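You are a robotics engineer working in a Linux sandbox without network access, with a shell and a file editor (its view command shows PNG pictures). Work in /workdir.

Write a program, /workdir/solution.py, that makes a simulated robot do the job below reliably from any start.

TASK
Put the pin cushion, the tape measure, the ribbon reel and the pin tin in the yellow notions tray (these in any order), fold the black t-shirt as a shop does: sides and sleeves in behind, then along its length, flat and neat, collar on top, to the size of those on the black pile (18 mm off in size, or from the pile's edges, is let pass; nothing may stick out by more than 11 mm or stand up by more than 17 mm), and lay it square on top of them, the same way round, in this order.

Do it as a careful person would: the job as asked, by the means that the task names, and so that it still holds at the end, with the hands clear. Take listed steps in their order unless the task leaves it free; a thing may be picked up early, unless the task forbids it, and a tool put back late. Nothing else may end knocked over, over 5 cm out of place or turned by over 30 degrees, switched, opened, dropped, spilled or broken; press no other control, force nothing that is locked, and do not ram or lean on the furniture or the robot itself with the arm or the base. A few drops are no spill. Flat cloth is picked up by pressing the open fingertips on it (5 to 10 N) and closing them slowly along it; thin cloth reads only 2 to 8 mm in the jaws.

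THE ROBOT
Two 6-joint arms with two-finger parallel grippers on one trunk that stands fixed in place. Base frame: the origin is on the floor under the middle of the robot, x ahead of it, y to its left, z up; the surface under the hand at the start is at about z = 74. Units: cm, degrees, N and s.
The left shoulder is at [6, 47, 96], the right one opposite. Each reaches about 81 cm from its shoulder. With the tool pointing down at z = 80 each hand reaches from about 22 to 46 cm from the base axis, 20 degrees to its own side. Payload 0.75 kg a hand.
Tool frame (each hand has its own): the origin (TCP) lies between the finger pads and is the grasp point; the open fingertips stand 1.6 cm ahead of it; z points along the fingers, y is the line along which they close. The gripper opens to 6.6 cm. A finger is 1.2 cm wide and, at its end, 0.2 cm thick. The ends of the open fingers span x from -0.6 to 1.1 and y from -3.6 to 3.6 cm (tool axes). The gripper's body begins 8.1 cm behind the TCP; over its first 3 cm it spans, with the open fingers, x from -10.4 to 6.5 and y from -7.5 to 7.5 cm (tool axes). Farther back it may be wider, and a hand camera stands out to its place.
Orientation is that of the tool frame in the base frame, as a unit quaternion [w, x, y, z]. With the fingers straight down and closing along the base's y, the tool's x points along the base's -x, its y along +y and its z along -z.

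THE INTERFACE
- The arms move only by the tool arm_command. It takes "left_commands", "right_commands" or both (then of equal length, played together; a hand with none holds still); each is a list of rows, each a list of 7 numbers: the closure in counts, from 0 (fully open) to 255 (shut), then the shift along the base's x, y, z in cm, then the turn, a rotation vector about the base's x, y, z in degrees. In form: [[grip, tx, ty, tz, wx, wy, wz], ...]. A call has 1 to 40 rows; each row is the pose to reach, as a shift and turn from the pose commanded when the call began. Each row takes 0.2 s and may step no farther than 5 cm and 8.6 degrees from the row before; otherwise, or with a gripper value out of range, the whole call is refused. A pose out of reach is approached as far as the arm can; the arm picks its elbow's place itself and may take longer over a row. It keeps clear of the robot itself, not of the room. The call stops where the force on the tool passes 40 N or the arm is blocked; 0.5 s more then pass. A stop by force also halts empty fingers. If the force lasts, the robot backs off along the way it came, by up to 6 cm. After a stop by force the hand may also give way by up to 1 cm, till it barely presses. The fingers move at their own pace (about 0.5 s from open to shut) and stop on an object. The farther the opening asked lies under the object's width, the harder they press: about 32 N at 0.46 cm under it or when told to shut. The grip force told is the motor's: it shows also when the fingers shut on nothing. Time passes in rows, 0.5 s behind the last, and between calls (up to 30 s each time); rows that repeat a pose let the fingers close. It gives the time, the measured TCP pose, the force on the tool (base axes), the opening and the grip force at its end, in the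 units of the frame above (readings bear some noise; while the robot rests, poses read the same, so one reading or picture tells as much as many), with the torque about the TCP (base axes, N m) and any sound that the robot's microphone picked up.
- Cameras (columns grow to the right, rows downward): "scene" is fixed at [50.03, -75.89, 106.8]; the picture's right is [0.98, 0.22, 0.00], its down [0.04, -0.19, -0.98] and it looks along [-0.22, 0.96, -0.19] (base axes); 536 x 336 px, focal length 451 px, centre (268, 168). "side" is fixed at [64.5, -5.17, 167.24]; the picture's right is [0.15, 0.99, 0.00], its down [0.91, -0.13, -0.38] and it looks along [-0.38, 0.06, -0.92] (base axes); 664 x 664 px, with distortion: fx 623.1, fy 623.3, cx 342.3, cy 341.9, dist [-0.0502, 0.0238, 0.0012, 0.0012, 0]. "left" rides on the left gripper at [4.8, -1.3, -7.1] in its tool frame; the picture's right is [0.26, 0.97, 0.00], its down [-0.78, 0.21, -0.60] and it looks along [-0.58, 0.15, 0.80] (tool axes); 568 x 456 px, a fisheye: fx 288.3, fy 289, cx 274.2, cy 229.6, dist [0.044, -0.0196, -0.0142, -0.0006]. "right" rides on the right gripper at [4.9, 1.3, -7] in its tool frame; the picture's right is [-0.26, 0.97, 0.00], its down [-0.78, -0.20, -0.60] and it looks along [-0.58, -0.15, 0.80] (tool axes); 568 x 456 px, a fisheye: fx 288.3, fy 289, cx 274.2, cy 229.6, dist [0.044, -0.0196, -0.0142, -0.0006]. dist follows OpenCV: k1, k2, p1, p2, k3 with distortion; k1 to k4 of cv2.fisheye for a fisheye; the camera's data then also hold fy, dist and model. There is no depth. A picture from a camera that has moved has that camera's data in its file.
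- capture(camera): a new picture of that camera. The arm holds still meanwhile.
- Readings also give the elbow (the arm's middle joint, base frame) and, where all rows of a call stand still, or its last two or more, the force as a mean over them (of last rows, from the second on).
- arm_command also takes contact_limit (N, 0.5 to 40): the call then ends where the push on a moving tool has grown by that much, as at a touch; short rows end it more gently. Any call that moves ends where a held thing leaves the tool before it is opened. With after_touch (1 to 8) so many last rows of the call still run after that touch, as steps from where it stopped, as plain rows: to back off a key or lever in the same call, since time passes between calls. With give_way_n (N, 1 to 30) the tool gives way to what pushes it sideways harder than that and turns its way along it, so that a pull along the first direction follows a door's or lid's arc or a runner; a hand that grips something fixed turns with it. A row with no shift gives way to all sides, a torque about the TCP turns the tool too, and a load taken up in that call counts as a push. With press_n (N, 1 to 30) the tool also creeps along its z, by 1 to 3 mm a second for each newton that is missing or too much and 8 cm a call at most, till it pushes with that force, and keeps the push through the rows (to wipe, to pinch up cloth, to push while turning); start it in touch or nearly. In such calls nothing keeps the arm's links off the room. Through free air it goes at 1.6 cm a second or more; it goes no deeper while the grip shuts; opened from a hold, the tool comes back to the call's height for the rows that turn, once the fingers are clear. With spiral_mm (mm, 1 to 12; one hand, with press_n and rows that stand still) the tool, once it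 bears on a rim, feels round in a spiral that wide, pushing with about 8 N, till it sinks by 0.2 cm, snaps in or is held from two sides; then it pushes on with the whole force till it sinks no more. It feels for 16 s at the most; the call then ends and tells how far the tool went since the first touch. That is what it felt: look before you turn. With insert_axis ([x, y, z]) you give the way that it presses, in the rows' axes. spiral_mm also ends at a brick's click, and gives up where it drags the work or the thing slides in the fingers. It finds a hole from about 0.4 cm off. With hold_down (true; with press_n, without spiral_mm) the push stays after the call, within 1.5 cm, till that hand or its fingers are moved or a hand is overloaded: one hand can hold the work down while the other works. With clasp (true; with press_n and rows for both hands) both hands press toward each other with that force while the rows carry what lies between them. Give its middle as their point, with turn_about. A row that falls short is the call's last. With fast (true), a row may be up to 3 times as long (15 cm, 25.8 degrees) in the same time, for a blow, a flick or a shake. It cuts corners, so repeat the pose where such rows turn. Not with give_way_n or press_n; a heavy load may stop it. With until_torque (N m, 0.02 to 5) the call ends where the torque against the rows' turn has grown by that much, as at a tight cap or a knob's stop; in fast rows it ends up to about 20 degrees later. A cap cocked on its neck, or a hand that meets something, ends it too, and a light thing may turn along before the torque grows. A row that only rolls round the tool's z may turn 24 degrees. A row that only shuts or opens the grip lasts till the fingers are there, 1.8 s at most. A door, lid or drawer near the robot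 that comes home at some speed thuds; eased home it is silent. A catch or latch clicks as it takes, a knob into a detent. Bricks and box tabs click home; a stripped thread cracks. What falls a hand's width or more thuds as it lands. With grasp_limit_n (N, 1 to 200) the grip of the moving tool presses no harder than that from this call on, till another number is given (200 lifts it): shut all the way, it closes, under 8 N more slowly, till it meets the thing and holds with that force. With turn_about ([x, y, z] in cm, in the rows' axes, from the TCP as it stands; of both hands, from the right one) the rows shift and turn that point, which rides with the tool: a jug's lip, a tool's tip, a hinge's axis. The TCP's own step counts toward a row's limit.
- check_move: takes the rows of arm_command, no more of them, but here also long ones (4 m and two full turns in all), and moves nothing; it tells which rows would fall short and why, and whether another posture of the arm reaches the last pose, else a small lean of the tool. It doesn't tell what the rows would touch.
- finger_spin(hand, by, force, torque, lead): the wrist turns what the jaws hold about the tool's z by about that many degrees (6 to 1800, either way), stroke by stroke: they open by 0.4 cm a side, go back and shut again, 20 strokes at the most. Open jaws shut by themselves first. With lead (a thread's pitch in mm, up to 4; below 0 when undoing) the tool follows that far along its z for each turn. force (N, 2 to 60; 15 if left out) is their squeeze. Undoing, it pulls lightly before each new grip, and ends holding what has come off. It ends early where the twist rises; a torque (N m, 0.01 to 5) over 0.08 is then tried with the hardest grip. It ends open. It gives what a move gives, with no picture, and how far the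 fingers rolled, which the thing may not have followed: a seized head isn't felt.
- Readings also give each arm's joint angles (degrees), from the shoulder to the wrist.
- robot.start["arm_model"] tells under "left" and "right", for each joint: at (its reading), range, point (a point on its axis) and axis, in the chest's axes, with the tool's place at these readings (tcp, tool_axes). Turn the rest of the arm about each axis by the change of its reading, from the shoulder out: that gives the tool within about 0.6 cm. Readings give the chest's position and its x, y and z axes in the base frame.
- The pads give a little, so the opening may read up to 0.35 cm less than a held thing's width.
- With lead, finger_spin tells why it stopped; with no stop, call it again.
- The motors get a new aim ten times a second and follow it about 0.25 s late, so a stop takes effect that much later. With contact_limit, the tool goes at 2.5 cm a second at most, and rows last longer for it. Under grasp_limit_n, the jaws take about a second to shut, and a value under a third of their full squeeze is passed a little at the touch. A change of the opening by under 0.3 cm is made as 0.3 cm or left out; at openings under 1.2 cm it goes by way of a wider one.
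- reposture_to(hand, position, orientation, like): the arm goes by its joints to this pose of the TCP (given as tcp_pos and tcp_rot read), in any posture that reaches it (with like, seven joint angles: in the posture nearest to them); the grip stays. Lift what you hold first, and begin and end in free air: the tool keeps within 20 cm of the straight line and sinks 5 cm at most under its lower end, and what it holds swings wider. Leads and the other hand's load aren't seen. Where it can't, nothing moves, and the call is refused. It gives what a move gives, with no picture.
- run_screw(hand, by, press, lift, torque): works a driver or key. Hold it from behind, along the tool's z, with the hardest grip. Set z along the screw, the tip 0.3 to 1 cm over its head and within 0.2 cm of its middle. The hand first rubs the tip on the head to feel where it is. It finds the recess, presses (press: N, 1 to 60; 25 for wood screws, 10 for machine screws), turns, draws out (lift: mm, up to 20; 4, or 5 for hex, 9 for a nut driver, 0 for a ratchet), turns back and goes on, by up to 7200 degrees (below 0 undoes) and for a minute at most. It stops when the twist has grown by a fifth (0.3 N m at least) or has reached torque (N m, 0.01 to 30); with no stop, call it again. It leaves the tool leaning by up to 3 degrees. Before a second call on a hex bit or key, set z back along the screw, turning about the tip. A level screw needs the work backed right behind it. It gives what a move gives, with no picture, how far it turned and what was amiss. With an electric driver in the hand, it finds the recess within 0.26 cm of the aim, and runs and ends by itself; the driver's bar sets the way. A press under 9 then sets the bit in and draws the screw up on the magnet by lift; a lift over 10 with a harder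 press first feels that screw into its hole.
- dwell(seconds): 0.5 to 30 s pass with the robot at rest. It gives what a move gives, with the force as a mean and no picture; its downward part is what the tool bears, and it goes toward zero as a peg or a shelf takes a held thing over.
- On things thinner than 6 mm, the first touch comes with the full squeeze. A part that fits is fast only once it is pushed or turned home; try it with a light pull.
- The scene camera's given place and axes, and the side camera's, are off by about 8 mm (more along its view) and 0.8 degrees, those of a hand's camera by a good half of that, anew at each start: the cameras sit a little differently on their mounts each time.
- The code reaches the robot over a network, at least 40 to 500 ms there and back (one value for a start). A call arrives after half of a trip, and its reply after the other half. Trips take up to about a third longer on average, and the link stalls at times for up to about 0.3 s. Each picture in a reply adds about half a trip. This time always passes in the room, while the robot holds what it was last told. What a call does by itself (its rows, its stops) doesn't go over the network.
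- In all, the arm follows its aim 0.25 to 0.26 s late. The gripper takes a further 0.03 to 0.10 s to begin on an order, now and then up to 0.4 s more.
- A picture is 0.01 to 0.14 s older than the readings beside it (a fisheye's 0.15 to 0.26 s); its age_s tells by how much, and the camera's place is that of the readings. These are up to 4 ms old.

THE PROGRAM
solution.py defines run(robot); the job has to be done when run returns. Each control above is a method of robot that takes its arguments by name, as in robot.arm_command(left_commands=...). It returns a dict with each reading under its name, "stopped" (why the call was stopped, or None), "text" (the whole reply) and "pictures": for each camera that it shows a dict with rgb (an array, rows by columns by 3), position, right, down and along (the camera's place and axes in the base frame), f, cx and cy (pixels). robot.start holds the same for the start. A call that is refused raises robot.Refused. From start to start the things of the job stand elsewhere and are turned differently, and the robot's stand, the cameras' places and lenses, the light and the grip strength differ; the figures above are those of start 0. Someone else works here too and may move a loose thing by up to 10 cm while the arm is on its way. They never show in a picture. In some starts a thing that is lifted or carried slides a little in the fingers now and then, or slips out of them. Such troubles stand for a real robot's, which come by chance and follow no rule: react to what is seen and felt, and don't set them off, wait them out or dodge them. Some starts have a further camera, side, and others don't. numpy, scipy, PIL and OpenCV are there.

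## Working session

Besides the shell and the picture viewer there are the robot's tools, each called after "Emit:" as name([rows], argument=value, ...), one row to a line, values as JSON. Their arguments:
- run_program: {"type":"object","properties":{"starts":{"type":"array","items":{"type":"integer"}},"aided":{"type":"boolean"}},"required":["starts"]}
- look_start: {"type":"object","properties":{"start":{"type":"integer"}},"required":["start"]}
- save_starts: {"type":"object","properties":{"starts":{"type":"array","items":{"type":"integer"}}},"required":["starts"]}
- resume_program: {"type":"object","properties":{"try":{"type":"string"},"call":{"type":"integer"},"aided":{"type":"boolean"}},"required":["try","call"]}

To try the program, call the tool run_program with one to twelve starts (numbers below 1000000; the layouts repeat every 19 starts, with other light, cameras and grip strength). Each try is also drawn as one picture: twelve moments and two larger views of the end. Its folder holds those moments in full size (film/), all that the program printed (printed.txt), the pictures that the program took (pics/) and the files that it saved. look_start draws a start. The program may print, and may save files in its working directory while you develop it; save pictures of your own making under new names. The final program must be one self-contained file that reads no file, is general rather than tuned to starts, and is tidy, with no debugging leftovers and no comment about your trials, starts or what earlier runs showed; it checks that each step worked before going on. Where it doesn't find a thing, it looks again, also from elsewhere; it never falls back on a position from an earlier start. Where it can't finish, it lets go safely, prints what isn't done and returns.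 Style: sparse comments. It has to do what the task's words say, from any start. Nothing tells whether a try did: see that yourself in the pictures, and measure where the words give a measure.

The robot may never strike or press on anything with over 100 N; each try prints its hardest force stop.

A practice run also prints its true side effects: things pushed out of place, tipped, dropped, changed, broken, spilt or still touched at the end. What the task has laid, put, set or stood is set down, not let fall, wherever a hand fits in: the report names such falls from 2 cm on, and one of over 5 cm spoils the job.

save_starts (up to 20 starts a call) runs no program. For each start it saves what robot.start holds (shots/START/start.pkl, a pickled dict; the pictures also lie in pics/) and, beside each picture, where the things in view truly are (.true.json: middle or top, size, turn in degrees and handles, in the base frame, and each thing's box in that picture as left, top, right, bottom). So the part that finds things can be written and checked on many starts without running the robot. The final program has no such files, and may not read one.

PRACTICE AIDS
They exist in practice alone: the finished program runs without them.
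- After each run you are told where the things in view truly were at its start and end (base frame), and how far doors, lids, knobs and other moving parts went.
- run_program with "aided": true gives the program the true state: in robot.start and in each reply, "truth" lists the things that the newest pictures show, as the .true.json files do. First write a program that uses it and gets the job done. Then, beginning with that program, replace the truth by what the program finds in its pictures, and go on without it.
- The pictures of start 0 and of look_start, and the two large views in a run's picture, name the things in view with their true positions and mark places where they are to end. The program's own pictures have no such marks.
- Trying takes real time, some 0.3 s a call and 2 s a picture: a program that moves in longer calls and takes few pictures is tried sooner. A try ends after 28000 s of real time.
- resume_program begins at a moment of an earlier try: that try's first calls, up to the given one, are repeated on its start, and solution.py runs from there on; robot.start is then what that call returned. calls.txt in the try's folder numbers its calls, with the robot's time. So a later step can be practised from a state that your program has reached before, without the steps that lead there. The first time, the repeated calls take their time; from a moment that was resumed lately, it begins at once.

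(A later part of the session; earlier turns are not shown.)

```bash
cd /workdir; for r in runs/050_* runs/051_*; do echo "== $r"; grep -n -B7 -A1 "TAKE" $r/log.txt | grep -v "pic\|TEXT\|BUNDLE" | cut -c1-170; done | head -330
```

```text
== runs/050_start3002
381-[2523] #249 t=522.1 l 15 to [57.3, 8.3, 75.5] tilt 35 err [0.0, -0.2, 0.9] F [-11, 7, 12] w 6.54   
382-[2523] #249 t=522.1 r 15 to [57.6, -8.5, 75.5] tilt 35 err [-0.0, -0.0, 1.0] F [-9, -7, 11] w 6.56   
383-[2547] #250 t=524.3 l 7 to [57.6, 6.4, 74.2] tilt 35 err [0.7, -0.1, 1.1] F [-5, 4, 6] w 0.74 {'grasp_limit_n': 200}  
384-[2547] #250 t=524.3 r 7 to [57.8, -6.6, 74.2] tilt 35 err [0.4, 0.1, 1.1] F [-5, -4, 6] w 0.72 {'grasp_limit_n': 200}  
385:[2547] TAKE -9 [[-7.12, 6.15], [-7.12, -6.76]] [0.74, 0.72]
386-[2547] TOP [36.67, -2.0, 4.82] [-2.11, 0.6, -3.42]
== runs/050_start3003
361-[2148] #244 t=457.8 l 15 to [58.1, 8.6, 75.5] tilt 35 err [-0.0, 0.0, 0.8] F [-12, 7, 14] w 6.58   
362-[2148] #244 t=457.8 r 15 to [58.4, -8.5, 75.5] tilt 35 err [-0.0, -0.2, 0.7] F [-9, -7, 8] w 6.56   
363-[2161] #245 t=459.8 l 7 to [58.4, 6.7, 74.2] tilt 35 err [0.5, 0.2, 0.9] F [-4, 2, 4] w 0.64 {'grasp_limit_n': 200}  
364-[2161] #245 t=459.8 r 7 to [58.6, -6.6, 74.1] tilt 35 err [0.5, -0.2, 0.8] F [-6, -4, 6] w 0.74 {'grasp_limit_n': 200}  
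365:[2161] TAKE -9 [[-8.39, 6.58], [-8.39, -6.63]] [0.64, 0.74]
366-[2161] TOP [37.89, -2.54, -1.64] [-2.14, 0.68, -3.85]
== runs/050_start3005
362-[2148] #251 t=485.1 l 15 to [58.3, 8.6, 75.6] tilt 37 err [0.2, -0.2, 0.7] F [-12, 7, 13] w 6.53   
363-[2148] #251 t=485.1 r 15 to [59.3, -8.0, 75.5] tilt 37 err [0.3, 0.2, 1.1] F [-10, -6, 9] w 6.58   
364-[2169] #252 t=487.2 l 7 to [59.0, 6.7, 74.3] tilt 37 err [0.6, -0.0, 0.8] F [-4, 3, 7] w 0.73 {'grasp_limit_n': 200}  
365-[2169] #252 t=487.2 r 7 to [59.8, -6.0, 74.2] tilt 37 err [0.5, 0.1, 1.2] F [-5, -4, 7] w 0.7 {'grasp_limit_n': 200}  
366:[2169] TAKE -18 [[-7.72, 6.36], [-7.72, -6.31]] [0.73, 0.7]
367-[2169] TOP [40.01, -1.44, 1.36] [-2.44, 0.72, -4.77]
== runs/050_start3007
423-[2763] #277 t=558.4 l 14 to [58.5, 8.3, 75.5] tilt 35 err [0.2, 0.1, 1.0] F [-9, 7, 11] w 6.56   
424-[2763] #277 t=558.4 r 14 to [58.2, -7.9, 75.5] tilt 35 err [0.1, 0.0, 1.1] F [-10, -7, 13] w 6.56   
425-[2785] #278 t=560.5 l 7 to [58.9, 6.4, 74.2] tilt 35 err [0.6, 0.1, 1.1] F [-5, 4, 7] w 0.72 {'grasp_limit_n': 200}  
426-[2785] #278 t=560.5 r 7 to [58.6, -6.0, 74.2] tilt 35 err [0.6, -0.1, 1.2] F [-5, -3, 6] w 0.72 {'grasp_limit_n': 200}  
427:[2785] TAKE -12 [[-8.11, 5.85], [-8.11, -6.47]] [0.72, 0.72]
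428-[2785] TOP [39.07, -1.86, -0.04] [-2.21, 0.46, -2.1]
== runs/050_start3009
372-[2268] #251 t=513.6 l 15 to [58.3, 8.0, 75.5] tilt 35 err [0.3, -0.1, 1.2] F [-13, 10, 18] w 6.55   
373-[2268] #251 t=513.6 r 15 to [58.3, -8.2, 75.5] tilt 35 err [0.4, 0.0, 1.0] F [-9, -6, 13] w 6.55   
374-[2269] #252 t=514.8 l 1 to [58.3, 8.0, 76.2] tilt 35 err [0.4, -0.2, 0.5] F [4, -3, -1] w 6.58   
375-[2271] #253 t=515.7 l 1 to [58.3, 8.0, 75.8] tilt 35 err [0.4, -0.2, 0.9] F [-4, 3, 4] w 6.6   
376-[2272] #254 t=516.6 l 1 to [58.3, 8.0, 75.3] tilt 35 err [0.5, -0.2, 1.4] F [-10, 7, 12] w 6.55   
377-[2299] #255 t=518.7 l 7 to [58.7, 6.1, 74.0] tilt 35 err [0.9, -0.0, 1.5] F [-4, 4, 7] w 0.85 {'grasp_limit_n': 200}  
378-[2299] #255 t=518.7 r 7 to [58.7, -6.2, 74.2] tilt 35 err [0.8, -0.2, 1.1] F [-5, -5, 6] w 0.75 {'grasp_limit_n': 200}  
379:[2299] TAKE -12 [[-8.42, 5.91], [-8.42, -6.39]] [0.85, 0.75]
380-[2299] TOP [39.23, -2.74, -0.19] [-2.35, 0.44, -2.72]
== runs/050_start3010
348-[2137] #234 t=427.1 l 14 to [57.7, 7.7, 75.5] tilt 35 err [0.3, 0.3, 1.1] F [-10, 8, 12] w 6.55   
349-[2137] #234 t=427.1 r 14 to [58.2, -7.6, 75.5] tilt 35 err [0.0, -0.1, 1.0] F [-10, -7, 10] w 6.53   
350-[2151] #235 t=429.1 l 7 to [58.1, 5.8, 74.2] tilt 35 err [0.7, 0.3, 1.1] F [-4, 4, 6] w 0.74 {'grasp_limit_n': 200}  
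351-[2151] #235 t=429.1 r 7 to [58.5, -5.7, 74.2] tilt 35 err [0.5, -0.1, 1.1] F [-6, -3, 6] w 0.9 {'grasp_limit_n': 200}  
352:[2151] TAKE -12 [[-8.57, 5.5], [-8.57, -5.94]] [0.74, 0.9]
353-[2151] TOP [38.22, -2.72, 3.7] [-2.08, 0.58, -3.45]
== runs/050_start3011
== runs/050_start3015
354-[2179] #236 t=474.5 l 15 to [57.5, 8.6, 75.6] tilt 35 err [-0.1, 0.1, 0.3] F [-11, 9, 11] w 6.59   
355-[2179] #236 t=474.5 r 15 to [58.2, -7.9, 75.5] tilt 35 err [0.3, -0.0, 0.8] F [-9, -6, 9] w 6.59   
356-[2206] #237 t=476.9 l 7 to [57.9, 6.7, 74.2] tilt 35 err [0.3, 0.2, 0.4] F [-4, 2, 4] w 0.44 {'grasp_limit_n': 200}  
357-[2206] #237 t=476.9 r 7 to [58.4, -6.0, 74.2] tilt 35 err [0.6, -0.1, 0.8] F [-5, -4, 6] w 0.73 {'grasp_limit_n': 200}  
358:[2206] TAKE -12 [[-8.35, 6.46], [-8.35, -6.18]] [0.44, 0.73]
359-[2206] TOP [38.7, -2.53, -3.34] [-2.29, 0.7, -3.23]
== runs/050_start3016
344-[2279] #232 t=507.7 l 14 to [58.1, 8.3, 75.5] tilt 35 err [0.1, -0.1, 0.8] F [-9, 6, 10] w 6.57   
345-[2279] #232 t=507.7 r 14 to [58.2, -7.9, 75.5] tilt 35 err [-0.0, -0.1, 1.0] F [-8, -6, 10] w 6.57   
346-[2322] #233 t=510.4 l 7 to [58.5, 6.4, 74.2] tilt 35 err [0.6, -0.4, 1.2] F [-5, 3, 7] w 0.49 {'grasp_limit_n': 200}  
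347-[2322] #233 t=510.4 r 7 to [58.6, -5.9, 74.2] tilt 35 err [0.4, -0.2, 0.8] F [-5, -3, 4] w 0.42 {'grasp_limit_n': 200}  
348:[2322] TAKE missed [0.49, 0.42]
349-[2355] #234 t=512.2 l 3 to [58.5, 6.4, 81.2] tilt 35 err [0.0, -0.4, -0.1] F [4, -2, -2] w 6.41   
--
358-[2378] #239 t=520.8 r 14 to [58.9, -7.3, 75.7] tilt 36 err [0.1, -0.1, 0.8] F [-11, -9, 12] w 6.36   
359-[2380] #240 t=521.8 l 1 to [58.9, 8.3, 75.3] tilt 36 err [0.3, -0.4, 1.1] F [-10, 8, 13] w 6.37   
360-[2384] #241 t=522.9 l 7 to [59.4, 6.4, 73.9] tilt 36 err [-0.2, 1.3, 2.2] F [-1, 0, 3] w 5.33 {'grasp_limit_n': 200} stopped in row 2 (left hand): the force on the to
361-[2384] #241 t=522.9 r 7 to [59.4, -5.4, 74.3] tilt 36 err [-0.1, -1.9, 1.6] F [5, 2, -2] w 4.26 {'grasp_limit_n': 200} stopped in row 2 (left hand): the force on the 
363-[2395] #242 t=524.5 l 3 to [59.2, 7.7, 83.2] tilt 37 err [-0.1, 0.2, -0.6] F [1, -1, 0] w 6.57   
364-[2395] #242 t=524.5 r 3 to [59.2, -7.3, 82.9] tilt 37 err [-0.2, -0.0, -0.1] F [0, 0, -2] w 6.57   
365:[2395] TAKE missed [6.57, 6.57]
366-[2397] #243 t=525.9 l 3 to [59.2, 7.7, 90.2] tilt 37 err [0.0, 0.0, -0.2] F [1, 1, -1] w 6.57   
--
374-[2413] #248 t=534.2 l 14 to [59.7, 8.3, 75.4] tilt 37 err [0.4, -0.0, 1.1] F [-10, 7, 11] w 6.54   
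375-[2413] #248 t=534.2 r 14 to [59.6, -7.3, 75.3] tilt 37 err [0.4, -0.1, 1.2] F [-11, -8, 13] w 6.53   
376-[2442] #249 t=536.5 l 7 to [60.2, 6.4, 74.1] tilt 37 err [0.7, 0.3, 1.3] F [-5, 3, 7] w 0.7 {'grasp_limit_n': 200}  
377-[2442] #249 t=536.5 r 7 to [60.2, -5.4, 74.1] tilt 37 err [0.7, -0.3, 1.1] F [-5, -4, 7] w 0.42 {'grasp_limit_n': 200}  
378:[2442] TAKE -18 [[-6.65, 5.95], [-6.65, -5.75]] [0.7, 0.42]
379-[2442] TOP [38.7, -1.34, -10.01] [-1.92, 0.46, 1.76]
== runs/050_start3017
572-[3682] #357 t=733.1 l 15 to [58.1, 9.2, 75.6] tilt 35 err [0.3, 0.1, 1.1] F [-6, 5, 9] w 6.58   
573-[3682] #357 t=733.1 r 15 to [58.4, -8.5, 75.5] tilt 35 err [0.1, -0.4, 0.7] F [-11, -7, 11] w 6.57   
574-[3707] #358 t=735.7 l 7 to [58.5, 7.3, 74.2] tilt 35 err [0.6, 0.2, 1.1] F [-5, 3, 5] w 0.7 {'grasp_limit_n': 200}  
575-[3707] #358 t=735.7 r 7 to [58.8, -6.6, 74.2] tilt 35 err [0.7, -0.3, 0.7] F [-4, -4, 6] w 0.39 {'grasp_limit_n': 200}  
576:[3707] TAKE missed [0.7, 0.39]
577-[3725] #359 t=737.6 l 3 to [58.5, 7.3, 81.2] tilt 35 err [0.0, 0.0, 0.0] F [3, 0, -2] w 6.39   
--
585-[3741] #364 t=745.5 l 15 to [58.9, 8.0, 75.7] tilt 37 err [0.1, 0.2, 1.0] F [-11, 8, 11] w 6.37   
586-[3741] #364 t=745.5 r 15 to [59.4, -7.0, 75.6] tilt 37 err [0.2, -0.2, 0.6] F [-10, -6, 9] w 6.37   
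587-[3762] #365 t=747.6 l 7 to [59.5, 6.1, 74.4] tilt 37 err [0.5, 0.1, 1.1] F [-6, 3, 6] w 0.75 {'grasp_limit_n': 200}  
588-[3762] #365 t=747.6 r 7 to [59.9, -5.1, 74.4] tilt 37 err [0.7, -0.4, 0.6] F [-4, -3, 5] w 0.52 {'grasp_limit_n': 200}  
589:[3762] TAKE -18 [[-7.43, 5.77], [-7.43, -5.36]] [0.75, 0.52]
590-[3762] TOP [38.26, -1.8, 8.37] [-2.05, 0.63, -3.41]
== runs/050_start3018
== runs/050_start3019
== runs/051_start4011
343-[2168] #232 t=520.9 l 15 to [57.9, 8.0, 75.5] tilt 35 err [0.4, 0.3, 0.7] F [-7, 5, 8] w 6.53   
344-[2168] #232 t=520.9 r 15 to [58.5, -8.5, 75.5] tilt 35 err [0.2, 0.1, 0.7] F [-9, -6, 11] w 6.56   
345-[2190] #233 t=523.2 l 7 to [58.3, 6.0, 74.2] tilt 35 err [0.8, 0.6, 0.6] F [-5, 3, 6] w 0.7 {'grasp_limit_n': 200}  
346-[2190] #233 t=523.2 r 7 to [58.8, -6.6, 74.2] tilt 35 err [0.6, -0.0, 0.7] F [-5, -4, 5] w 0.7 {'grasp_limit_n': 200}  
347:[2190] TAKE -12 [[-8.27, 5.79], [-8.27, -6.83]] [0.7, 0.7]
348-[2190] TOP [37.45, -2.4, 2.37] [-1.91, 0.66, -3.88]
== runs/051_start4013
707-[4890] #410 t=875.7 r 14 to [58.2, -8.8, 75.5] tilt 35 err [0.1, -0.1, 1.0] F [-9, -6, 10] w 6.59   
708-[4891] #411 t=876.5 l 1 to [57.8, 8.0, 75.1] tilt 35 err [0.3, -0.3, 1.4] F [-9, 8, 12] w 6.52   
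709-[4899] #412 t=877.9 l 7 to [58.1, 6.1, 73.7] tilt 35 err [0.4, 1.6, 1.8] F [1, 0, 3] w 3.2 {'grasp_limit_n': 200} stopped in row 4 (left hand): the force on the tool 
710-[4899] #412 t=877.9 r 7 to [58.4, -6.9, 74.2] tilt 35 err [0.1, -1.6, 1.2] F [4, 1, -2] w 2.12 {'grasp_limit_n': 200} stopped in row 4 (left hand): the force on the t
712-[4911] #413 t=879.8 l 3 to [58.6, 7.7, 82.6] tilt 35 err [-0.2, 0.1, -0.6] F [0, 1, -2] w 6.59   
713-[4911] #413 t=879.8 r 3 to [58.5, -8.5, 82.4] tilt 35 err [0.1, -0.3, 0.0] F [3, 2, -2] w 6.55   
714:[4911] TAKE missed [6.59, 6.55]
715-[4912] #414 t=881.0 l 3 to [58.6, 7.7, 89.6] tilt 35 err [-0.3, 0.0, -0.6] F [1, 0, -1] w 6.59   
--
723-[4927] #419 t=888.0 l 14 to [58.5, 8.0, 75.7] tilt 35 err [0.0, 0.1, 0.8] F [-4, 2, 5] w 6.59   
724-[4927] #419 t=888.0 r 14 to [58.9, -8.8, 75.7] tilt 35 err [0.2, -0.2, 0.9] F [-2, -1, 2] w 6.55   
725-[4929] #420 t=888.9 l 1 to [58.5, 8.0, 75.2] tilt 35 err [0.3, 0.0, 1.3] F [-9, 7, 11] w 6.55   
726-[4929] #420 t=888.9 r 1 to [58.9, -8.8, 75.3] tilt 35 err [0.5, -0.1, 1.3] F [-4, -3, 8] w 6.52   
727-[4945] #421 t=891.0 l 7 to [59.0, 6.1, 73.9] tilt 35 err [0.7, 0.3, 1.2] F [-4, 4, 6] w 0.5 {'grasp_limit_n': 200}  
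728-[4945] #421 t=891.0 r 7 to [59.2, -6.9, 73.9] tilt 35 err [0.7, -0.1, 1.4] F [-5, -4, 8] w 0.5 {'grasp_limit_n': 200}  
729:[4945] TAKE -12 [[-7.47, 6.0], [-7.47, -6.92]] [0.5, 0.5]
730-[4945] TOP [36.96, -1.93, -7.81] [-2.14, 0.61, -2.76]
== runs/051_start4015
337-[2031] #222 t=427.3 r 15 to [58.8, -7.6, 75.5] tilt 36 err [0.3, 0.0, 1.0] F [-10, -8, 12] w 6.57   
338-[2032] #223 t=428.2 l 1 to [58.4, 8.0, 75.1] tilt 36 err [0.4, 0.1, 1.4] F [-12, 8, 14] w 6.53   
339-[2036] #224 t=429.1 l 7 to [58.9, 6.1, 73.8] tilt 36 err [-0.0, 2.1, 2.4] F [-2, 1, 5] w 5.31 {'grasp_limit_n': 200} stopped in row 2 (left hand): the force on the to
340-[2036] #224 t=429.1 r 7 to [59.2, -5.7, 74.2] tilt 36 err [-0.1, -1.9, 1.7] F [0, 1, -2] w 4.29 {'grasp_limit_n': 200} stopped in row 2 (left hand): the force on the 
342-[2042] #225 t=430.4 l 3 to [58.9, 8.2, 83.2] tilt 37 err [-0.2, -0.0, -0.7] F [1, 0, -2] w 6.6   
343-[2042] #225 t=430.4 r 3 to [59.1, -7.6, 82.9] tilt 37 err [0.1, -0.1, 0.0] F [1, 1, -2] w 6.57   
344:[2042] TAKE missed [6.6, 6.57]
345-[2044] #226 t=431.6 l 3 to [58.9, 8.2, 90.2] tilt 37 err [0.1, 0.0, 0.1] F [1, -1, -2] w 6.6   
--
355-[2056] #232 t=439.7 l 1 to [59.2, 8.0, 75.3] tilt 37 err [0.4, 0.0, 1.3] F [-9, 6, 11] w 6.57   
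356-[2056] #232 t=439.7 r 1 to [59.5, -7.6, 75.2] tilt 37 err [0.3, 0.1, 1.3] F [-9, -7, 10] w 6.53   
357-[2064] #233 t=441.0 l 7 to [59.7, 6.1, 74.0] tilt 37 err [0.1, 1.8, 1.7] F [4, -1, 2] w 3.2 {'grasp_limit_n': 200} stopped in row 4 (left hand): the force on the tool
358-[2064] #233 t=441.0 r 7 to [60.0, -5.7, 74.0] tilt 37 err [0.1, -1.8, 1.2] F [4, 2, 0] w 1.22 {'grasp_limit_n': 200} stopped in row 4 (left hand): the force on the to
360-[2079] #234 t=443.3 l 3 to [59.9, 7.8, 82.7] tilt 38 err [-0.0, 0.2, -0.4] F [0, 0, -2] w 6.6   
361-[2079] #234 t=443.3 r 3 to [60.0, -7.5, 82.2] tilt 38 err [-0.2, -0.2, -0.1] F [2, 1, -2] w 6.57   
362:[2079] TAKE missed [6.6, 6.57]
363-[2080] #235 t=444.5 l 3 to [59.9, 7.8, 89.7] tilt 38 err [-0.0, 0.3, -0.5] F [0, 1, -2] w 6.6   
--
371-[2093] #240 t=451.8 l 15 to [59.9, 8.3, 75.4] tilt 39 err [0.3, -0.1, 1.2] F [-12, 8, 13] w 6.53   
372-[2093] #240 t=451.8 r 15 to [60.2, -7.6, 75.3] tilt 39 err [0.2, 0.1, 1.2] F [-10, -6, 13] w 6.53   
373-[2112] #241 t=453.8 l 7 to [60.6, 6.4, 74.1] tilt 39 err [0.5, -0.0, 1.3] F [-5, 3, 7] w 0.69 {'grasp_limit_n': 200}  
374-[2112] #241 t=453.8 r 7 to [60.8, -5.7, 74.1] tilt 39 err [0.5, 0.2, 1.3] F [-4, -4, 6] w 0.4 {'grasp_limit_n': 200}  
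375:[2112] TAKE -21 [[-6.79, 6.23], [-6.79, -5.78]] [0.69, 0.4]
376-[2112] TOP [38.47, -1.61, -2.72] [-2.04, 0.64, -2.62]
== runs/051_start4018
345-[2086] #233 t=471.1 l 15 to [57.9, 8.6, 75.5] tilt 35 err [0.1, 0.2, 0.7] F [-11, 8, 11] w 6.56   
346-[2086] #233 t=471.1 r 15 to [58.1, -8.8, 75.5] tilt 35 err [0.1, -0.2, 0.9] F [-11, -9, 13] w 6.58   
347-[2103] #234 t=473.2 l 7 to [58.2, 6.6, 74.2] tilt 35 err [0.5, 0.4, 0.7] F [-4, 3, 4] w 0.61 {'grasp_limit_n': 200}  
348-[2103] #234 t=473.2 r 7 to [58.4, -6.9, 74.2] tilt 35 err [0.5, -0.3, 0.8] F [-5, -4, 4] w 0.56 {'grasp_limit_n': 200}  
349:[2103] TAKE -9 [[-8.49, 6.38], [-8.49, -7.13]] [0.61, 0.56]
350-[2103] TOP [38.44, -1.77, 0.97] [-2.24, 0.71, -3.23]
== runs/051_start4019
350-[2034] #236 t=450.8 l 14 to [58.0, 8.0, 75.5] tilt 35 err [0.5, 0.2, 1.1] F [-8, 7, 10] w 6.59   
351-[2034] #236 t=450.8 r 14 to [58.6, -7.9, 75.5] tilt 35 err [0.3, -0.1, 0.8] F [-10, -7, 12] w 6.53   
352-[2053] #237 t=452.8 l 7 to [58.5, 6.1, 74.2] tilt 35 err [0.8, 0.2, 1.3] F [-5, 2, 6] w 0.7 {'grasp_limit_n': 200}  
353-[2053] #237 t=452.8 r 7 to [58.9, -6.0, 74.2] tilt 35 err [0.6, -0.1, 1.0] F [-6, -4, 7] w 0.74 {'grasp_limit_n': 200}  
354:[2053] TAKE -12 [[-7.92, 5.98], [-7.92, -6.06]] [0.7, 0.74]
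355-[2053] TOP [38.4, -2.64, 2.09] [-1.96, 0.72, -3.77]
== runs/051_start4020
469-[3147] #295 t=585.1 r 1 to [57.8, -7.9, 75.5] tilt 35 err [0.3, 0.0, 1.1] F [-3, -2, 5] w 6.59   
470-[3148] #296 t=585.9 r 1 to [57.8, -7.9, 75.1] tilt 35 err [0.5, 0.1, 1.6] F [-11, -7, 14] w 6.55   
471-[3154] #297 t=587.0 l 7 to [58.3, 6.1, 74.1] tilt 35 err [0.1, 1.8, 1.3] F [7, -2, 1] w 2.92 {'grasp_limit_n': 200} stopped in row 3 (right hand): the force on the to
472-[3154] #297 t=587.0 r 7 to [58.1, -6.0, 73.7] tilt 35 err [0.3, -1.9, 2.3] F [3, 1, 3] w 4.25 {'grasp_limit_n': 200} stopped in row 3 (right hand): the force on the t
474-[3160] #298 t=588.2 l 3 to [58.4, 7.9, 82.4] tilt 35 err [-0.2, 0.1, -0.2] F [0, -1, -2] w 6.59   
475-[3160] #298 t=588.2 r 3 to [58.4, -7.9, 83.0] tilt 36 err [-0.2, 0.1, -0.3] F [2, 2, -2] w 6.59   
476:[3160] TAKE missed [6.59, 6.59]
477-[3162] #299 t=589.4 l 3 to [58.4, 7.9, 89.4] tilt 35 err [-0.2, 0.1, -0.1] F [0, 0, -2] w 6.59   
--
485-[3172] #304 t=596.1 l 14 to [58.8, 8.0, 75.7] tilt 35 err [0.0, 0.1, 0.8] F [-9, 6, 8] w 6.59   
486-[3172] #304 t=596.1 r 14 to [58.5, -7.9, 75.7] tilt 35 err [0.1, -0.2, 0.9] F [-10, -7, 11] w 6.55   
487-[3191] #305 t=598.2 l 7 to [59.1, 6.1, 74.3] tilt 35 err [0.5, 0.1, 1.0] F [-6, 4, 5] w 0.78 {'grasp_limit_n': 200}  
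488-[3191] #305 t=598.2 r 7 to [58.9, -6.0, 74.3] tilt 35 err [0.4, -0.1, 0.9] F [-5, -3, 4] w 0.48 {'grasp_limit_n': 200}  
489:[3191] TAKE -12 [[-7.54, 5.82], [-7.54, -6.2]] [0.78, 0.48]
490-[3191] TOP [38.59, -3.34, -2.34] [-2.05, 0.62, -3.6]
== runs/051_start4021
396-[2667] #260 t=569.2 l 15 to [59.1, 8.0, 75.5] tilt 36 err [0.1, -0.2, 0.9] F [-8, 5, 10] w 6.56   
397-[2667] #260 t=569.2 r 15 to [59.2, -8.5, 75.5] tilt 36 err [0.3, -0.1, 1.1] F [-8, -6, 9] w 6.54   
398-[2693] #261 t=571.4 l 7 to [59.6, 6.1, 74.2] tilt 36 err [0.6, -0.1, 1.1] F [-5, 3, 7] w 0.68 {'grasp_limit_n': 200}  
399-[2693] #261 t=571.4 r 7 to [59.6, -6.6, 74.2] tilt 36 err [0.6, -0.0, 1.1] F [-5, -3, 5] w 0.73 {'grasp_limit_n': 200}  
400:[2693] TAKE -15 [[-7.51, 5.88], [-7.51, -6.72]] [0.68, 0.73]
401-[2693] TOP [39.23, -1.99, 0.73] [-2.1, 0.65, -2.57]
== runs/051_start4023
374-[2205] #251 t=469.4 l 15 to [57.4, 8.6, 75.6] tilt 35 err [0.2, -0.1, 1.0] F [-12, 7, 13] w 6.57   
375-[2205] #251 t=469.4 r 15 to [58.0, -8.2, 75.5] tilt 35 err [0.4, -0.2, 1.6] F [-14, -11, 17] w 6.5   
376-[2206] #252 t=470.2 r 1 to [58.0, -8.2, 76.1] tilt 35 err [0.4, -0.2, 1.1] F [1, 0, 4] w 6.53   
377-[2207] #253 t=471.1 r 1 to [58.0, -8.2, 75.7] tilt 35 err [0.5, -0.2, 1.5] F [-8, -5, 14] w 6.48   
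378-[2227] #254 t=473.1 l 7 to [57.9, 6.6, 74.2] tilt 35 err [0.5, 0.0, 1.0] F [-5, 4, 6] w 0.68 {'grasp_limit_n': 200}  
379-[2227] #254 t=473.1 r 7 to [58.3, -6.3, 74.4] tilt 35 err [0.8, -0.3, 1.3] F [-4, -4, 7] w 0.67 {'grasp_limit_n': 200}  
380:[2227] TAKE -12 [[-8.87, 6.38], [-8.87, -6.53]] [0.68, 0.67]
381-[2227] TOP [39.19, -1.96, -2.26] [-2.07, 0.75, -3.21]
== runs/051_start4025
577-[4181] #356 t=809.1 l 15 to [60.5, 8.3, 75.5] tilt 42 err [0.3, 0.0, 1.0] F [-11, 7, 12] w 6.57   
578-[4181] #356 t=809.1 r 15 to [61.3, -7.7, 75.5] tilt 42 err [0.4, 0.1, 1.1] F [-6, -3, 8] w 6.57   
579-[4190] #357 t=810.6 l 7 to [61.4, 6.4, 74.3] tilt 42 err [-0.2, 1.7, 1.0] F [5, -2, -1] w 1.92 {'grasp_limit_n': 200} stopped in row 4 (right hand): the force on the 
580-[4190] #357 t=810.6 r 7 to [62.0, -5.7, 74.3] tilt 42 err [0.0, -1.7, 1.2] F [3, 2, -1] w 2.13 {'grasp_limit_n': 200} stopped in row 4 (right hand): the force on the 
582-[4202] #358 t=811.9 l 3 to [61.2, 8.0, 82.3] tilt 42 err [-0.1, 0.3, -0.3] F [2, -2, -2] w 6.57   
583-[4202] #358 t=811.9 r 3 to [62.0, -7.4, 82.5] tilt 43 err [-0.0, -0.2, -0.6] F [2, 1, -1] w 6.6   
584:[4202] TAKE missed [6.57, 6.6]
585-[4204] #359 t=813.3 l 3 to [61.2, 8.0, 89.3] tilt 42 err [-0.2, 0.3, -0.2] F [1, 0, -2] w 6.57   
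--
595-[4221] #365 t=822.4 r 1 to [62.1, -7.4, 75.1] tilt 44 err [0.4, -0.0, 1.4] F [-8, -6, 11] w 6.54   
596-[4222] #366 t=823.4 l 1 to [61.2, 8.3, 75.2] tilt 44 err [0.3, -0.2, 1.3] F [-7, 5, 9] w 6.54   
597-[4227] #367 t=824.6 l 7 to [62.2, 6.4, 74.1] tilt 44 err [-0.7, 1.7, 1.9] F [-5, 3, 7] w 4.26 {'grasp_limit_n': 200} stopped in row 2 (left hand): the force on the to
598-[4227] #367 t=824.6 r 7 to [62.8, -5.4, 74.0] tilt 44 err [-0.1, -2.0, 2.0] F [6, 4, 2] w 4.2 {'grasp_limit_n': 200} stopped in row 2 (left hand): the force on the to
600-[4237] #368 t=826.5 l 3 to [61.5, 8.1, 82.9] tilt 44 err [-0.1, 0.1, -0.4] F [4, -2, -2] w 6.6   
601-[4237] #368 t=826.5 r 3 to [62.7, -7.4, 83.0] tilt 45 err [-0.3, -0.2, -0.7] F [4, 2, -1] w 6.6   
602:[4237] TAKE missed [6.6, 6.6]
603-[4238] #369 t=827.9 l 3 to [61.5, 8.1, 89.9] tilt 44 err [-0.0, 0.2, -0.5] F [1, -1, -2] w 6.6   
--
612-[4254] #374 t=835.9 r 15 to [62.8, -7.4, 75.3] tilt 44 err [0.4, 0.0, 1.3] F [-10, -7, 13] w 6.54   
613-[4255] #375 t=836.8 l 1 to [61.9, 8.3, 74.9] tilt 44 err [0.5, -0.1, 1.6] F [-12, 7, 14] w 6.54   
614-[4269] #376 t=838.3 l 7 to [62.9, 6.4, 73.8] tilt 44 err [-0.0, 1.6, 1.7] F [1, 0, -1] w 1.92 {'grasp_limit_n': 200} stopped in row 4 (left hand): the force on the to
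615-[4269] #376 t=838.3 r 7 to [63.6, -5.4, 74.2] tilt 48 err [0.2, -1.7, 1.3] F [6, 2, 2] w 2.16 {'grasp_limit_n': 200} stopped in row 4 (left hand): the force on the to
617-[4283] #377 t=839.7 l 3 to [62.9, 8.0, 82.4] tilt 44 err [-0.1, 0.4, -0.5] F [4, -2, -3] w 6.57   
618-[4283] #377 t=839.7 r 3 to [63.8, -7.1, 82.5] tilt 45 err [-0.2, -0.3, -0.4] F [5, 3, -2] w 6.6   
619:[4283] TAKE missed [6.57, 6.6]
620-[4284] #378 t=841.1 l 3 to [62.9, 8.0, 89.4] tilt 44 err [-0.1, 0.3, -0.4] F [-1, 0, -1] w 6.57   
--
629-[4300] #383 t=849.2 r 15 to [62.7, -7.4, 75.4] tilt 44 err [0.2, 0.1, 1.1] F [-4, -2, 5] w 6.54   
630-[4301] #384 t=850.1 r 1 to [62.7, -7.4, 75.0] tilt 44 err [0.5, 0.1, 1.6] F [-10, -8, 13] w 6.54   
631-[4306] #385 t=851.2 l 7 to [62.9, 6.7, 74.3] tilt 44 err [-0.8, 1.4, 1.9] F [1, -1, 1] w 5.19 {'grasp_limit_n': 200} stopped in row 2 (left hand): the force on the to
632-[4306] #385 t=851.2 r 7 to [63.5, -5.4, 73.9] tilt 46 err [-0.3, -2.0, 2.1] F [0, 0, 2] w 4.23 {'grasp_limit_n': 200} stopped in row 2 (left hand): the force on the t
634-[4310] #386 t=852.6 l 3 to [62.2, 8.0, 83.2] tilt 44 err [0.1, 0.6, -0.4] F [2, -1, -2] w 6.6   
635-[4310] #386 t=852.6 r 3 to [63.1, -7.4, 83.0] tilt 45 err [-0.2, -0.0, -0.4] F [2, 1, -2] w 6.6   
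636:[4310] TAKE missed [6.6, 6.6]
637-[4312] #387 t=854.0 l 3 to [62.2, 8.0, 90.2] tilt 44 err [-0.0, 0.1, -0.0] F [1, -1, -2] w 6.6   
== runs/051_start4026
416-[2612] #268 t=532.7 l 1 to [59.4, 8.3, 75.6] tilt 37 err [0.5, -0.2, 1.0] F [-5, 2, 5] w 6.56   
417-[2615] #269 t=533.5 l 1 to [59.4, 8.3, 75.2] tilt 37 err [0.6, -0.2, 1.4] F [-9, 7, 10] w 6.56   
418-[2635] #270 t=535.2 l 7 to [60.0, 6.4, 73.9] tilt 37 err [0.5, 1.1, 1.3] F [5, -3, 2] w 1.08 {'grasp_limit_n': 200} stopped in row 5 (left hand): the force on the too
419-[2635] #270 t=535.2 r 7 to [60.4, -6.6, 74.2] tilt 37 err [0.3, -1.1, 1.0] F [5, 4, 2] w 1.0 {'grasp_limit_n': 200} stopped in row 5 (left hand): the force on the too
421-[2648] #271 t=536.4 l 3 to [60.5, 7.5, 82.2] tilt 38 err [0.2, 0.3, -0.3] F [4, -2, -2] w 6.6   
422-[2648] #271 t=536.4 r 3 to [60.7, -7.7, 82.2] tilt 38 err [0.2, -0.6, -0.4] F [3, 1, -2] w 6.6   
423:[2648] TAKE missed [6.6, 6.6]
424-[2649] #272 t=537.6 l 3 to [60.5, 7.5, 89.2] tilt 38 err [-0.1, 0.4, -0.6] F [0, 0, -2] w 6.6   
--
432-[2661] #277 t=544.8 l 15 to [60.2, 7.4, 75.6] tilt 39 err [0.2, -0.1, 1.0] F [-10, 8, 9] w 6.56   
433-[2661] #277 t=544.8 r 15 to [60.4, -7.6, 75.6] tilt 39 err [0.2, 0.1, 1.0] F [-7, -6, 7] w 6.58   
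434-[2662] #278 t=545.6 r 1 to [60.4, -7.6, 75.2] tilt 39 err [0.4, 0.2, 1.4] F [-12, -8, 14] w 6.56   
435-[2689] #279 t=547.7 l 7 to [60.9, 5.5, 74.4] tilt 39 err [0.5, 0.0, 1.0] F [-5, 3, 6] w 0.74 {'grasp_limit_n': 200}  
436-[2689] #279 t=547.7 r 7 to [61.0, -5.7, 74.0] tilt 39 err [0.7, -0.0, 1.5] F [-5, -5, 7] w 0.68 {'grasp_limit_n': 200}  
437:[2689] TAKE -21 [[-6.73, 5.11], [-6.73, -6.0]] [0.74, 0.68]
438-[2689] TOP [40.33, -2.64, 1.67] [-2.06, 0.68, -4.0]
== runs/051_start4027
355-[2125] #239 t=470.0 l 15 to [59.2, 8.6, 75.5] tilt 36 err [-0.2, -0.3, 0.7] F [-8, 6, 8] w 6.57   
356-[2125] #239 t=470.0 r 15 to [59.8, -8.8, 75.5] tilt 36 err [0.3, -0.1, 1.0] F [-11, -8, 13] w 6.54   
357-[2156] #240 t=472.3 l 7 to [59.7, 6.6, 74.2] tilt 36 err [0.2, -0.2, 0.8] F [-5, 3, 4] w 0.53 {'grasp_limit_n': 200}  
358-[2156] #240 t=472.3 r 7 to [60.2, -6.9, 74.2] tilt 36 err [0.7, 0.1, 1.2] F [-5, -3, 7] w 0.38 {'grasp_limit_n': 200}  
359:[2156] TAKE missed [0.53, 0.38]
360-[2179] #241 t=473.9 l 3 to [59.7, 6.6, 81.2] tilt 36 err [-0.2, -0.6, -0.0] F [4, -3, -2] w 6.38   
--
368-[2197] #246 t=481.5 l 15 to [60.0, 8.0, 75.7] tilt 39 err [-0.0, -0.5, 0.5] F [-5, 3, 2] w 6.38   
369-[2197] #246 t=481.5 r 15 to [60.3, -7.9, 75.6] tilt 39 err [0.4, 0.2, 0.8] F [-2, -1, 2] w 6.35   
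370-[2198] #247 t=482.4 l 1 to [60.0, 8.0, 75.2] tilt 39 err [0.1, -0.5, 1.0] F [-10, 7, 9] w 6.35   
371-[2198] #247 t=482.4 r 1 to [60.3, -7.9, 75.2] tilt 39 err [0.4, 0.2, 1.2] F [-8, -5, 10] w 6.35   
372-[2220] #248 t=484.4 l 7 to [60.7, 6.0, 74.0] tilt 39 err [0.4, -0.3, 1.2] F [-4, 4, 6] w 0.65 {'grasp_limit_n': 200}  
373-[2220] #248 t=484.4 r 7 to [60.9, -6.0, 74.0] tilt 39 err [1.1, -0.1, 1.3] F [-5, -4, 7] w 0.65 {'grasp_limit_n': 200}  
374:[2220] TAKE -21 [[-6.71, 5.69], [-6.71, -6.31]] [0.65, 0.65]
375-[2220] TOP [39.59, -2.78, 0.74] [-2.09, 0.65, -3.58]
== runs/051_start4044
624-[4220] #374 t=893.9 r 15 to [61.2, -7.1, 75.5] tilt 42 err [0.2, 0.1, 1.0] F [-4, -2, 5] w 6.51   
625-[4222] #375 t=895.0 r 1 to [61.2, -7.1, 75.0] tilt 42 err [0.6, 0.2, 1.5] F [-9, -7, 12] w 6.46   
626-[4228] #376 t=896.2 l 7 to [60.6, 5.8, 74.3] tilt 42 err [-0.3, 1.8, 1.7] F [1, -1, 3] w 4.23 {'grasp_limit_n': 200} stopped in row 2 (right hand): the force on the t
627-[4228] #376 t=896.2 r 7 to [61.8, -5.1, 73.9] tilt 43 err [-0.2, -1.6, 2.4] F [0, 0, 3] w 5.37 {'grasp_limit_n': 200} stopped in row 2 (right hand): the force on the 
629-[4241] #377 t=897.8 l 3 to [60.2, 7.6, 83.0] tilt 43 err [-0.1, 0.1, -0.2] F [4, -1, -2] w 6.6   
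630-[4241] #377 t=897.8 r 3 to [61.6, -6.7, 83.2] tilt 43 err [0.2, -0.3, -0.4] F [4, 2, -2] w 6.58   
631:[4241] TAKE missed [6.6, 6.58]
632-[4243] #378 t=899.3 l 3 to [60.2, 7.6, 90.0] tilt 43 err [-0.1, 0.1, 0.0] F [0, 0, -2] w 6.6   
--
640-[4259] #383 t=908.3 l 15 to [60.4, 7.7, 75.6] tilt 41 err [0.1, -0.1, 0.9] F [-8, 5, 8] w 6.58   
641-[4259] #383 t=908.3 r 15 to [61.9, -7.1, 75.6] tilt 44 err [0.3, -0.1, 0.9] F [-6, -5, 6] w 6.55   
642-[4262] #384 t=909.6 r 1 to [61.9, -7.1, 75.1] tilt 44 err [0.4, -0.1, 1.4] F [-10, -6, 11] w 6.5   
643-[4264] #385 t=910.9 l 1 to [60.4, 7.7, 75.2] tilt 41 err [0.2, -0.1, 1.3] F [-13, 9, 14] w 6.55   
644-[4288] #386 t=913.3 l 7 to [61.5, 5.8, 74.1] tilt 42 err [0.7, 0.2, 1.4] F [-4, 4, 7] w 0.69 {'grasp_limit_n': 200}  
645-[4288] #386 t=913.3 r 7 to [62.6, -5.1, 74.0] tilt 45 err [0.7, -0.4, 1.4] F [0, -2, 6] w 0.68 {'grasp_limit_n': 200}  
646:[4288] TAKE -30 [[-7.46, 5.19], [-7.46, -5.8]] [0.69, 0.68]
647-[4288] TOP [42.44, -2.02, -0.42] [-2.19, 0.69, -2.94]
```

```bash
cd /workdir; sed -n '/ONPILE/,$p' runs/051_start4019/log.txt | grep -v " pic " | cut -c1-260 | head -90; cat runs/051_start4019/printed.txt | tail -5
```

```text
[2509] ONPILE [-0.08, 0.22] 0.14 [22.94, 20.38] 1.05 [-2.49, 0.24]
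[2514] #263 t=521.1 r 7 to [34.0, -32.0, 104.0] tilt 0 err [0.1, -0.2, 0.4] F [3, 1, 2] w 6.4   
[2515] #264 t=522.1 l 2 to [34.0, 32.0, 104.0] tilt 0 err [0.0, 0.1, 0.7] F [0, 0, 0] w 6.4   
[2518] #265 t=524.4 r 8 to [31.7, -9.5, 110.4] tilt 1 err [0.1, 0.0, 0.0] F [-4, -4, -4] w 6.4   
[2519] PILE [38.27, -2.45, 2.06] [21.92, 19.92] [0, 0] []
[2521] PUSH [3.0, 4.6, 14.0, 16.0] expect [43.28, -17.51, 19.31]
[2525] #267 t=528.7 r 7 to [34.0, -32.0, 104.0] tilt 0 err [0.2, -0.1, 0.5] F [2, 1, 1] w 6.4   
[2529] #268 t=533.1 l 17 to [33.2, 11.0, 74.8] tilt 20 err [0.0, 0.2, 0.2] F [-4, 4, 14] w 6.34   
[2531] #269 t=534.8 l 5 to [33.1, 13.5, 91.0] tilt 20 err [0.4, -0.0, 0.2] F [0, -1, -2] w 6.4   
[2533] #270 t=538.0 l 13 to [34.0, 32.0, 104.0] tilt 0 err [0.0, 0.1, 0.4] F [0, -1, -1] w 6.4   
[2535] #271 t=540.4 r 8 to [31.7, -9.4, 110.4] tilt 1 err [0.1, 0.1, -0.0] F [-3, -4, -4] w 6.4   
[2537] PILE [38.2, -2.44, 2.04] [21.92, 19.91] [0, 0] []
[2537] PUSH [3.0, 0.0, -14.0, 28.0] expect [44.03, -27.7, 40.67]
[2545] #273 t=544.1 r 13 to [37.7, 12.7, 75.2] tilt 29 err [0.1, 0.2, 1.0] F [-3, -6, 8] w 1.22   
[2648] #274 t=551.0 r 31 to [35.0, -21.8, 76.2] tilt 20 err [0.0, 0.5, 0.3] F [1, 4, 0] w 1.18   
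[2659] #275 t=552.7 r 5 to [33.3, -19.9, 91.0] tilt 20 err [0.2, 0.0, -0.0] F [0, -1, -2] w 1.22   
[2663] #276 t=556.9 r 18 to [37.3, -29.7, 111.0] tilt 4 err [0.0, -0.0, 0.3] F [0, -1, -2] w 6.59   
[2666] #278 t=558.7 r 4 to [40.2, -24.5, 111.0] tilt 4 err [-0.1, 0.1, 0.0] F [-4, -2, -3] w 6.59   
[2668] PILE [46.7, -21.8, 77.57] [21.91, 19.93] [0, 0] []
[2669] PUSH [2.0, 2.3, 14.0, 21.0] expect [43.21, -41.82, 66.85]
[2674] #280 t=563.4 r 13 to [48.0, -5.3, 75.2] tilt 11 err [0.2, 0.2, 0.4] F [0, 1, 1] w 2.3   
[2744] #281 t=568.1 r 20 to [48.3, -29.8, 75.3] tilt 20 err [0.7, 0.1, 1.2] F [4, 4, 7] w 2.3   
[2752] #282 t=570.0 r 6 to [49.3, -27.5, 91.0] tilt 20 err [-0.1, 0.2, -0.0] F [0, 0, -2] w 2.3   
[2755] #283 t=573.0 r 12 to [36.2, -41.6, 111.0] tilt 4 err [0.2, -0.1, 0.2] F [3, 1, 2] w 6.59   
[2758] PILE [42.69, -40.63, 68.15] [21.92, 19.94] [0, 0] []
[2758] PUSH [3.0, -6.9, 0.0, 9.0] expect [49.59, -46.2, 33.95]
[2769] #285 t=576.8 r 11 to [31.7, -31.3, 75.3] tilt 21 err [0.2, 0.0, 1.4] F [-1, 0, 6] w 6.59  stopped in row 11 (right hand): the force on the tool passed its limit at 43 N (the readings are from after the stop); the commanded pose is now the measured one N
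[2769] TEXT ['stops so far: 1, the hardest at 43 N', 'stopped in row 11 (right hand): the force on the tool passed its limit at 43 N (the readings are from after the stop); the commanded pose is now the measured one']
[2773] #286 t=578.4 r 5 to [29.6, -30.3, 91.0] tilt 21 err [-0.0, -0.2, 0.1] F [0, 0, -2] w 6.59   
[2776] #287 t=580.7 r 8 to [35.7, -40.6, 111.0] tilt 4 err [-0.1, 0.1, -0.1] F [-3, 0, -2] w 6.59   
[2778] PILE [42.74, -40.69, 68.67] [21.93, 19.95] [0, 0] []
[2778] PUSH [3.0, -2.3, 14.0, 16.0] expect [54.98, -48.88, 26.9]
[2790] #289 t=584.5 r 11 to [29.4, -33.0, 75.5] tilt 20 err [0.1, -0.1, 0.9] F [-2, 2, 5] w 6.59  stopped in row 11 (right hand): the force on the tool passed its limit at 40 N (the readings are from after the stop); the commanded pose is now the measured one 
[2790] TEXT ['stops so far: 2, the hardest at 43 N', 'stopped in row 11 (right hand): the force on the tool passed its limit at 40 N (the readings are from after the stop); the commanded pose is now the measured one']
[2792] #290 t=586.2 r 5 to [27.2, -32.2, 91.0] tilt 21 err [-0.2, -0.3, 0.3] F [0, 0, -2] w 6.59   
[2795] #291 t=588.5 r 8 to [35.7, -40.7, 111.0] tilt 4 err [0.0, 0.3, -0.5] F [-3, -1, -2] w 6.59   
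[2797] PILE [42.75, -40.63, 68.61] [21.93, 19.95] [0, 0] []
[2798] PUSH [3.0, 2.3, 14.0, 9.0] expect [51.28, -42.79, 67.23]
[2803] #293 t=593.0 r 11 to [26.4, -36.7, 75.6] tilt 20 err [-0.1, 0.3, 1.5] F [-1, 1, 0] w 6.59   NOTOK
[2803] TEXT ["right hand out of reach, approached as far as the arm can: row 11 (row 11: the arm would meet the robot's body; short by 1.9 cm and 0.0 degrees)", 'stops so far: 2, the hardest at 43 N']
[2804] #294 t=593.9 r 5 to [24.0, -35.5, 91.0] tilt 20 err [2.3, -0.9, -13.9] F [0, 0, 1] w 6.59   NOTOK
[2804] TEXT ["right hand out of reach, approached as far as the arm can: row 1 (row 1: the arm would meet the robot's body; short by 2.4 cm and 0.0 degrees)", 'stops so far: 2, the hardest at 43 N']
[2807] #295 t=596.8 r 11 to [35.7, -40.6, 111.0] tilt 4 err [-0.2, -0.0, -0.3] F [-3, 0, -3] w 6.59   
[2809] PILE [42.76, -40.64, 68.58] [21.94, 19.96] [0, 0] []
[2810] PUSH [3.0, 6.9, 0.0, 2.0] expect [44.67, -41.24, 76.18]
[2814] #297 t=600.5 r 11 to [23.8, -39.3, 75.6] tilt 19 err [-0.1, -0.5, 4.2] F [0, 0, 1] w 4.19   NOTOK
[2814] TEXT ["right hand out of reach, approached as far as the arm can: row 10 (row 10: the arm would meet the robot's body; short by 1.1 cm and 0.0 degrees)", 'stops so far: 2, the hardest at 43 N']
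[2815] #298 t=601.4 r 4 to [21.3, -38.9, 91.0] tilt 19 err [2.3, -0.9, -11.2] F [0, 1, 2] w 4.19   NOTOK
[2815] TEXT ["right hand out of reach, approached as far as the arm can: row 1 (row 1: the arm would meet the robot's body; short by 2.5 cm and 1.0 degrees)", 'stops so far: 2, the hardest at 43 N']
[2817] #299 t=604.3 r 11 to [35.8, -40.6, 111.0] tilt 4 err [-0.4, -0.1, -0.4] F [-3, -1, -2] w 6.59   
[2819] PILE [42.76, -40.63, 68.67] [21.95, 19.97] [0, 0] []
[2820] PUSH [3.0, -6.9, 0.0, 14.0] expect [51.8, -50.65, 15.47]
[2834] #301 t=609.0 r 11 to [31.7, -31.4, 75.6] tilt 20 err [-0.1, 0.1, 1.1] F [-1, 1, 6] w 6.59  stopped in row 11 (right hand): the force on the tool passed its limit at 40 N (the readings are from after the stop); the commanded pose is now the measured one 
[2834] TEXT ['stops so far: 3, the hardest at 43 N', 'stopped in row 11 (right hand): the force on the tool passed its limit at 40 N (the readings are from after the stop); the commanded pose is now the measured one']
[2837] #302 t=610.8 r 5 to [29.3, -30.4, 91.0] tilt 21 err [-0.3, -0.1, 0.2] F [1, -1, -2] w 6.59   
[2839] #303 t=613.1 r 8 to [35.8, -40.6, 111.0] tilt 4 err [0.3, 0.2, -0.2] F [-3, 0, -2] w 6.59   
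[2842] PILE [42.79, -40.64, 68.6] [21.96, 19.98] [0, 0] []
[2843] PUSH [3.0, -2.3, 14.0, 8.0] expect [49.77, -43.73, 47.7]
[2857] #305 t=618.1 r 11 to [29.5, -33.0, 75.6] tilt 20 err [0.3, -0.1, 0.8] F [-1, 1, 5] w 6.59  stopped in row 11 (right hand): the force on the tool passed its limit at 46 N (the readings are from after the stop); the commanded pose is now the measured one 
[2857] TEXT ['stops so far: 4, the hardest at 46 N', 'stopped in row 11 (right hand): the force on the tool passed its limit at 46 N (the readings are from after the stop); the commanded pose is now the measured one']
[2860] #306 t=619.7 r 5 to [27.5, -32.1, 91.0] tilt 21 err [-0.3, -0.1, 0.1] F [0, 0, -2] w 6.59   
[2862] #307 t=622.0 r 8 to [35.8, -40.6, 111.0] tilt 4 err [0.2, 0.1, -0.1] F [-3, -1, -3] w 6.59   
[2864] PILE [42.81, -40.59, 68.68] [21.96, 19.98] [0, 0] []
[2865] PUSH [3.0, 2.3, 0.0, 2.0] expect [44.69, -41.28, 71.22]
[2870] #309 t=626.5 r 11 to [26.4, -36.7, 75.6] tilt 21 err [0.0, -0.1, -0.0] F [0, 1, 1] w 5.31   
[2911] #310 t=629.9 r 14 to [34.1, -40.1, 75.7] tilt 14 err [-0.2, 0.2, -0.1] F [-3, 0, 0] w 5.31   
[2914] #311 t=631.6 r 5 to [31.8, -39.3, 91.0] tilt 14 err [0.1, 0.1, 0.1] F [0, 0, -2] w 5.31   
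[2916] #312 t=633.9 r 8 to [37.5, -41.0, 111.0] tilt 4 err [0.0, 0.1, -0.1] F [-2, -1, -3] w 6.4   
[2920] #314 t=635.6 r 4 to [42.0, -41.9, 111.0] tilt 4 err [0.1, 0.2, -0.1] F [-4, -1, -2] w 6.4   
[2921] PILE [48.91, -42.26, 78.86] [21.97, 20.0] [0, 0] []
[2921] PUSH [2.0, -2.3, 0.0, 8.0] expect [46.68, -49.93, 68.72]
[2929] #316 t=640.1 r 17 to [54.3, -26.6, 75.1] tilt 20 err [0.1, 0.4, 0.7] F [-6, -3, 14] w 6.43   
[2937] #317 t=642.0 r 6 to [54.8, -24.2, 91.0] tilt 18 err [0.4, 0.2, 0.2] F [-1, 0, -2] w 6.4   
[2940] #318 t=645.5 r 14 to [41.9, -41.8, 111.0] tilt 4 err [-0.0, 0.3, 0.3] F [4, 0, 2] w 6.4   
[2942] PILE [48.95, -42.27, 78.58] [21.98, 20.01] [0, 0] []
[2943] PUSH [2.0, -6.9, 0.0, 4.5] expect [47.42, -46.48, 61.48]
[2948] #320 t=650.9 r 16 to [57.7, -25.8, 75.5] tilt 17 err [0.1, 0.1, 0.1] F [-3, -2, 1] w 4.32   
[2977] #321 t=654.2 r 13 to [58.3, -37.5, 75.3] tilt 20 err [0.3, 1.0, 0.5] F [3, 4, 1] w 4.03   
[2980] #322 t=656.0 r 6 to [59.4, -35.3, 91.0] tilt 16 err [0.2, -0.1, -0.4] F [0, 0, -2] w 4.03   
[2983] #323 t=659.1 r 12 to [40.8, -44.9, 111.0] tilt 4 err [0.0, 0.2, 0.2] F [4, 1, 2] w 6.59   
[2985] PILE [46.02, -47.42, 62.99] [21.99, 20.02] [0, 0] []
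[2985] PUSH [3.0, -6.9, 0.0, 3.0] expect [48.54, -49.03, 51.59]
[2993] #325 t=662.6 r 11 to [35.9, -37.1, 75.4] tilt 20 err [-0.0, 0.1, 1.2] F [-2, -1, 2] w 6.59  stopped in row 11 (right hand): the force on the tool passed its limit at 45 N (the readings are from after the stop); the commanded pose is now the measured one
[2993] TEXT ['stops so far: 5, the hardest at 46 N', 'stopped in row 11 (right hand): the force on the tool passed its limit at 45 N (the readings are from after the stop); the commanded pose is now the measured one']
[2998] #326 t=664.3 r 5 to [33.7, -35.9, 91.0] tilt 21 err [-0.1, -0.2, -0.0] F [0, 0, -2] w 6.59   
[3001] #327 t=666.6 r 8 to [39.1, -46.1, 111.0] tilt 4 err [0.1, 0.3, -0.4] F [-3, 0, -3] w 6.59   
[3002] PILE [46.06, -47.49, 63.01] [21.99, 20.03] [0, 0] []
[3002] PUSH [3.0, -2.3, 14.0, 8.0] expect [52.71, -51.24, 42.08]
[3013] #329 t=670.4 r 11 to [33.5, -38.5, 75.6] tilt 20 err [0.2, 0.0, 0.7] F [-1, 0, 4] w 6.59  stopped in row 11 (right hand): the force on the tool passed its limit at 44 N (the readings are from after the stop); the commanded pose is now the measured one N
[3013] TEXT ['stops so far: 6, the hardest at 46 N', 'stopped in row 11 (right hand): the force on the tool passed its limit at 44 N (the readings are from after the stop); the commanded pose is now the measured one']
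```

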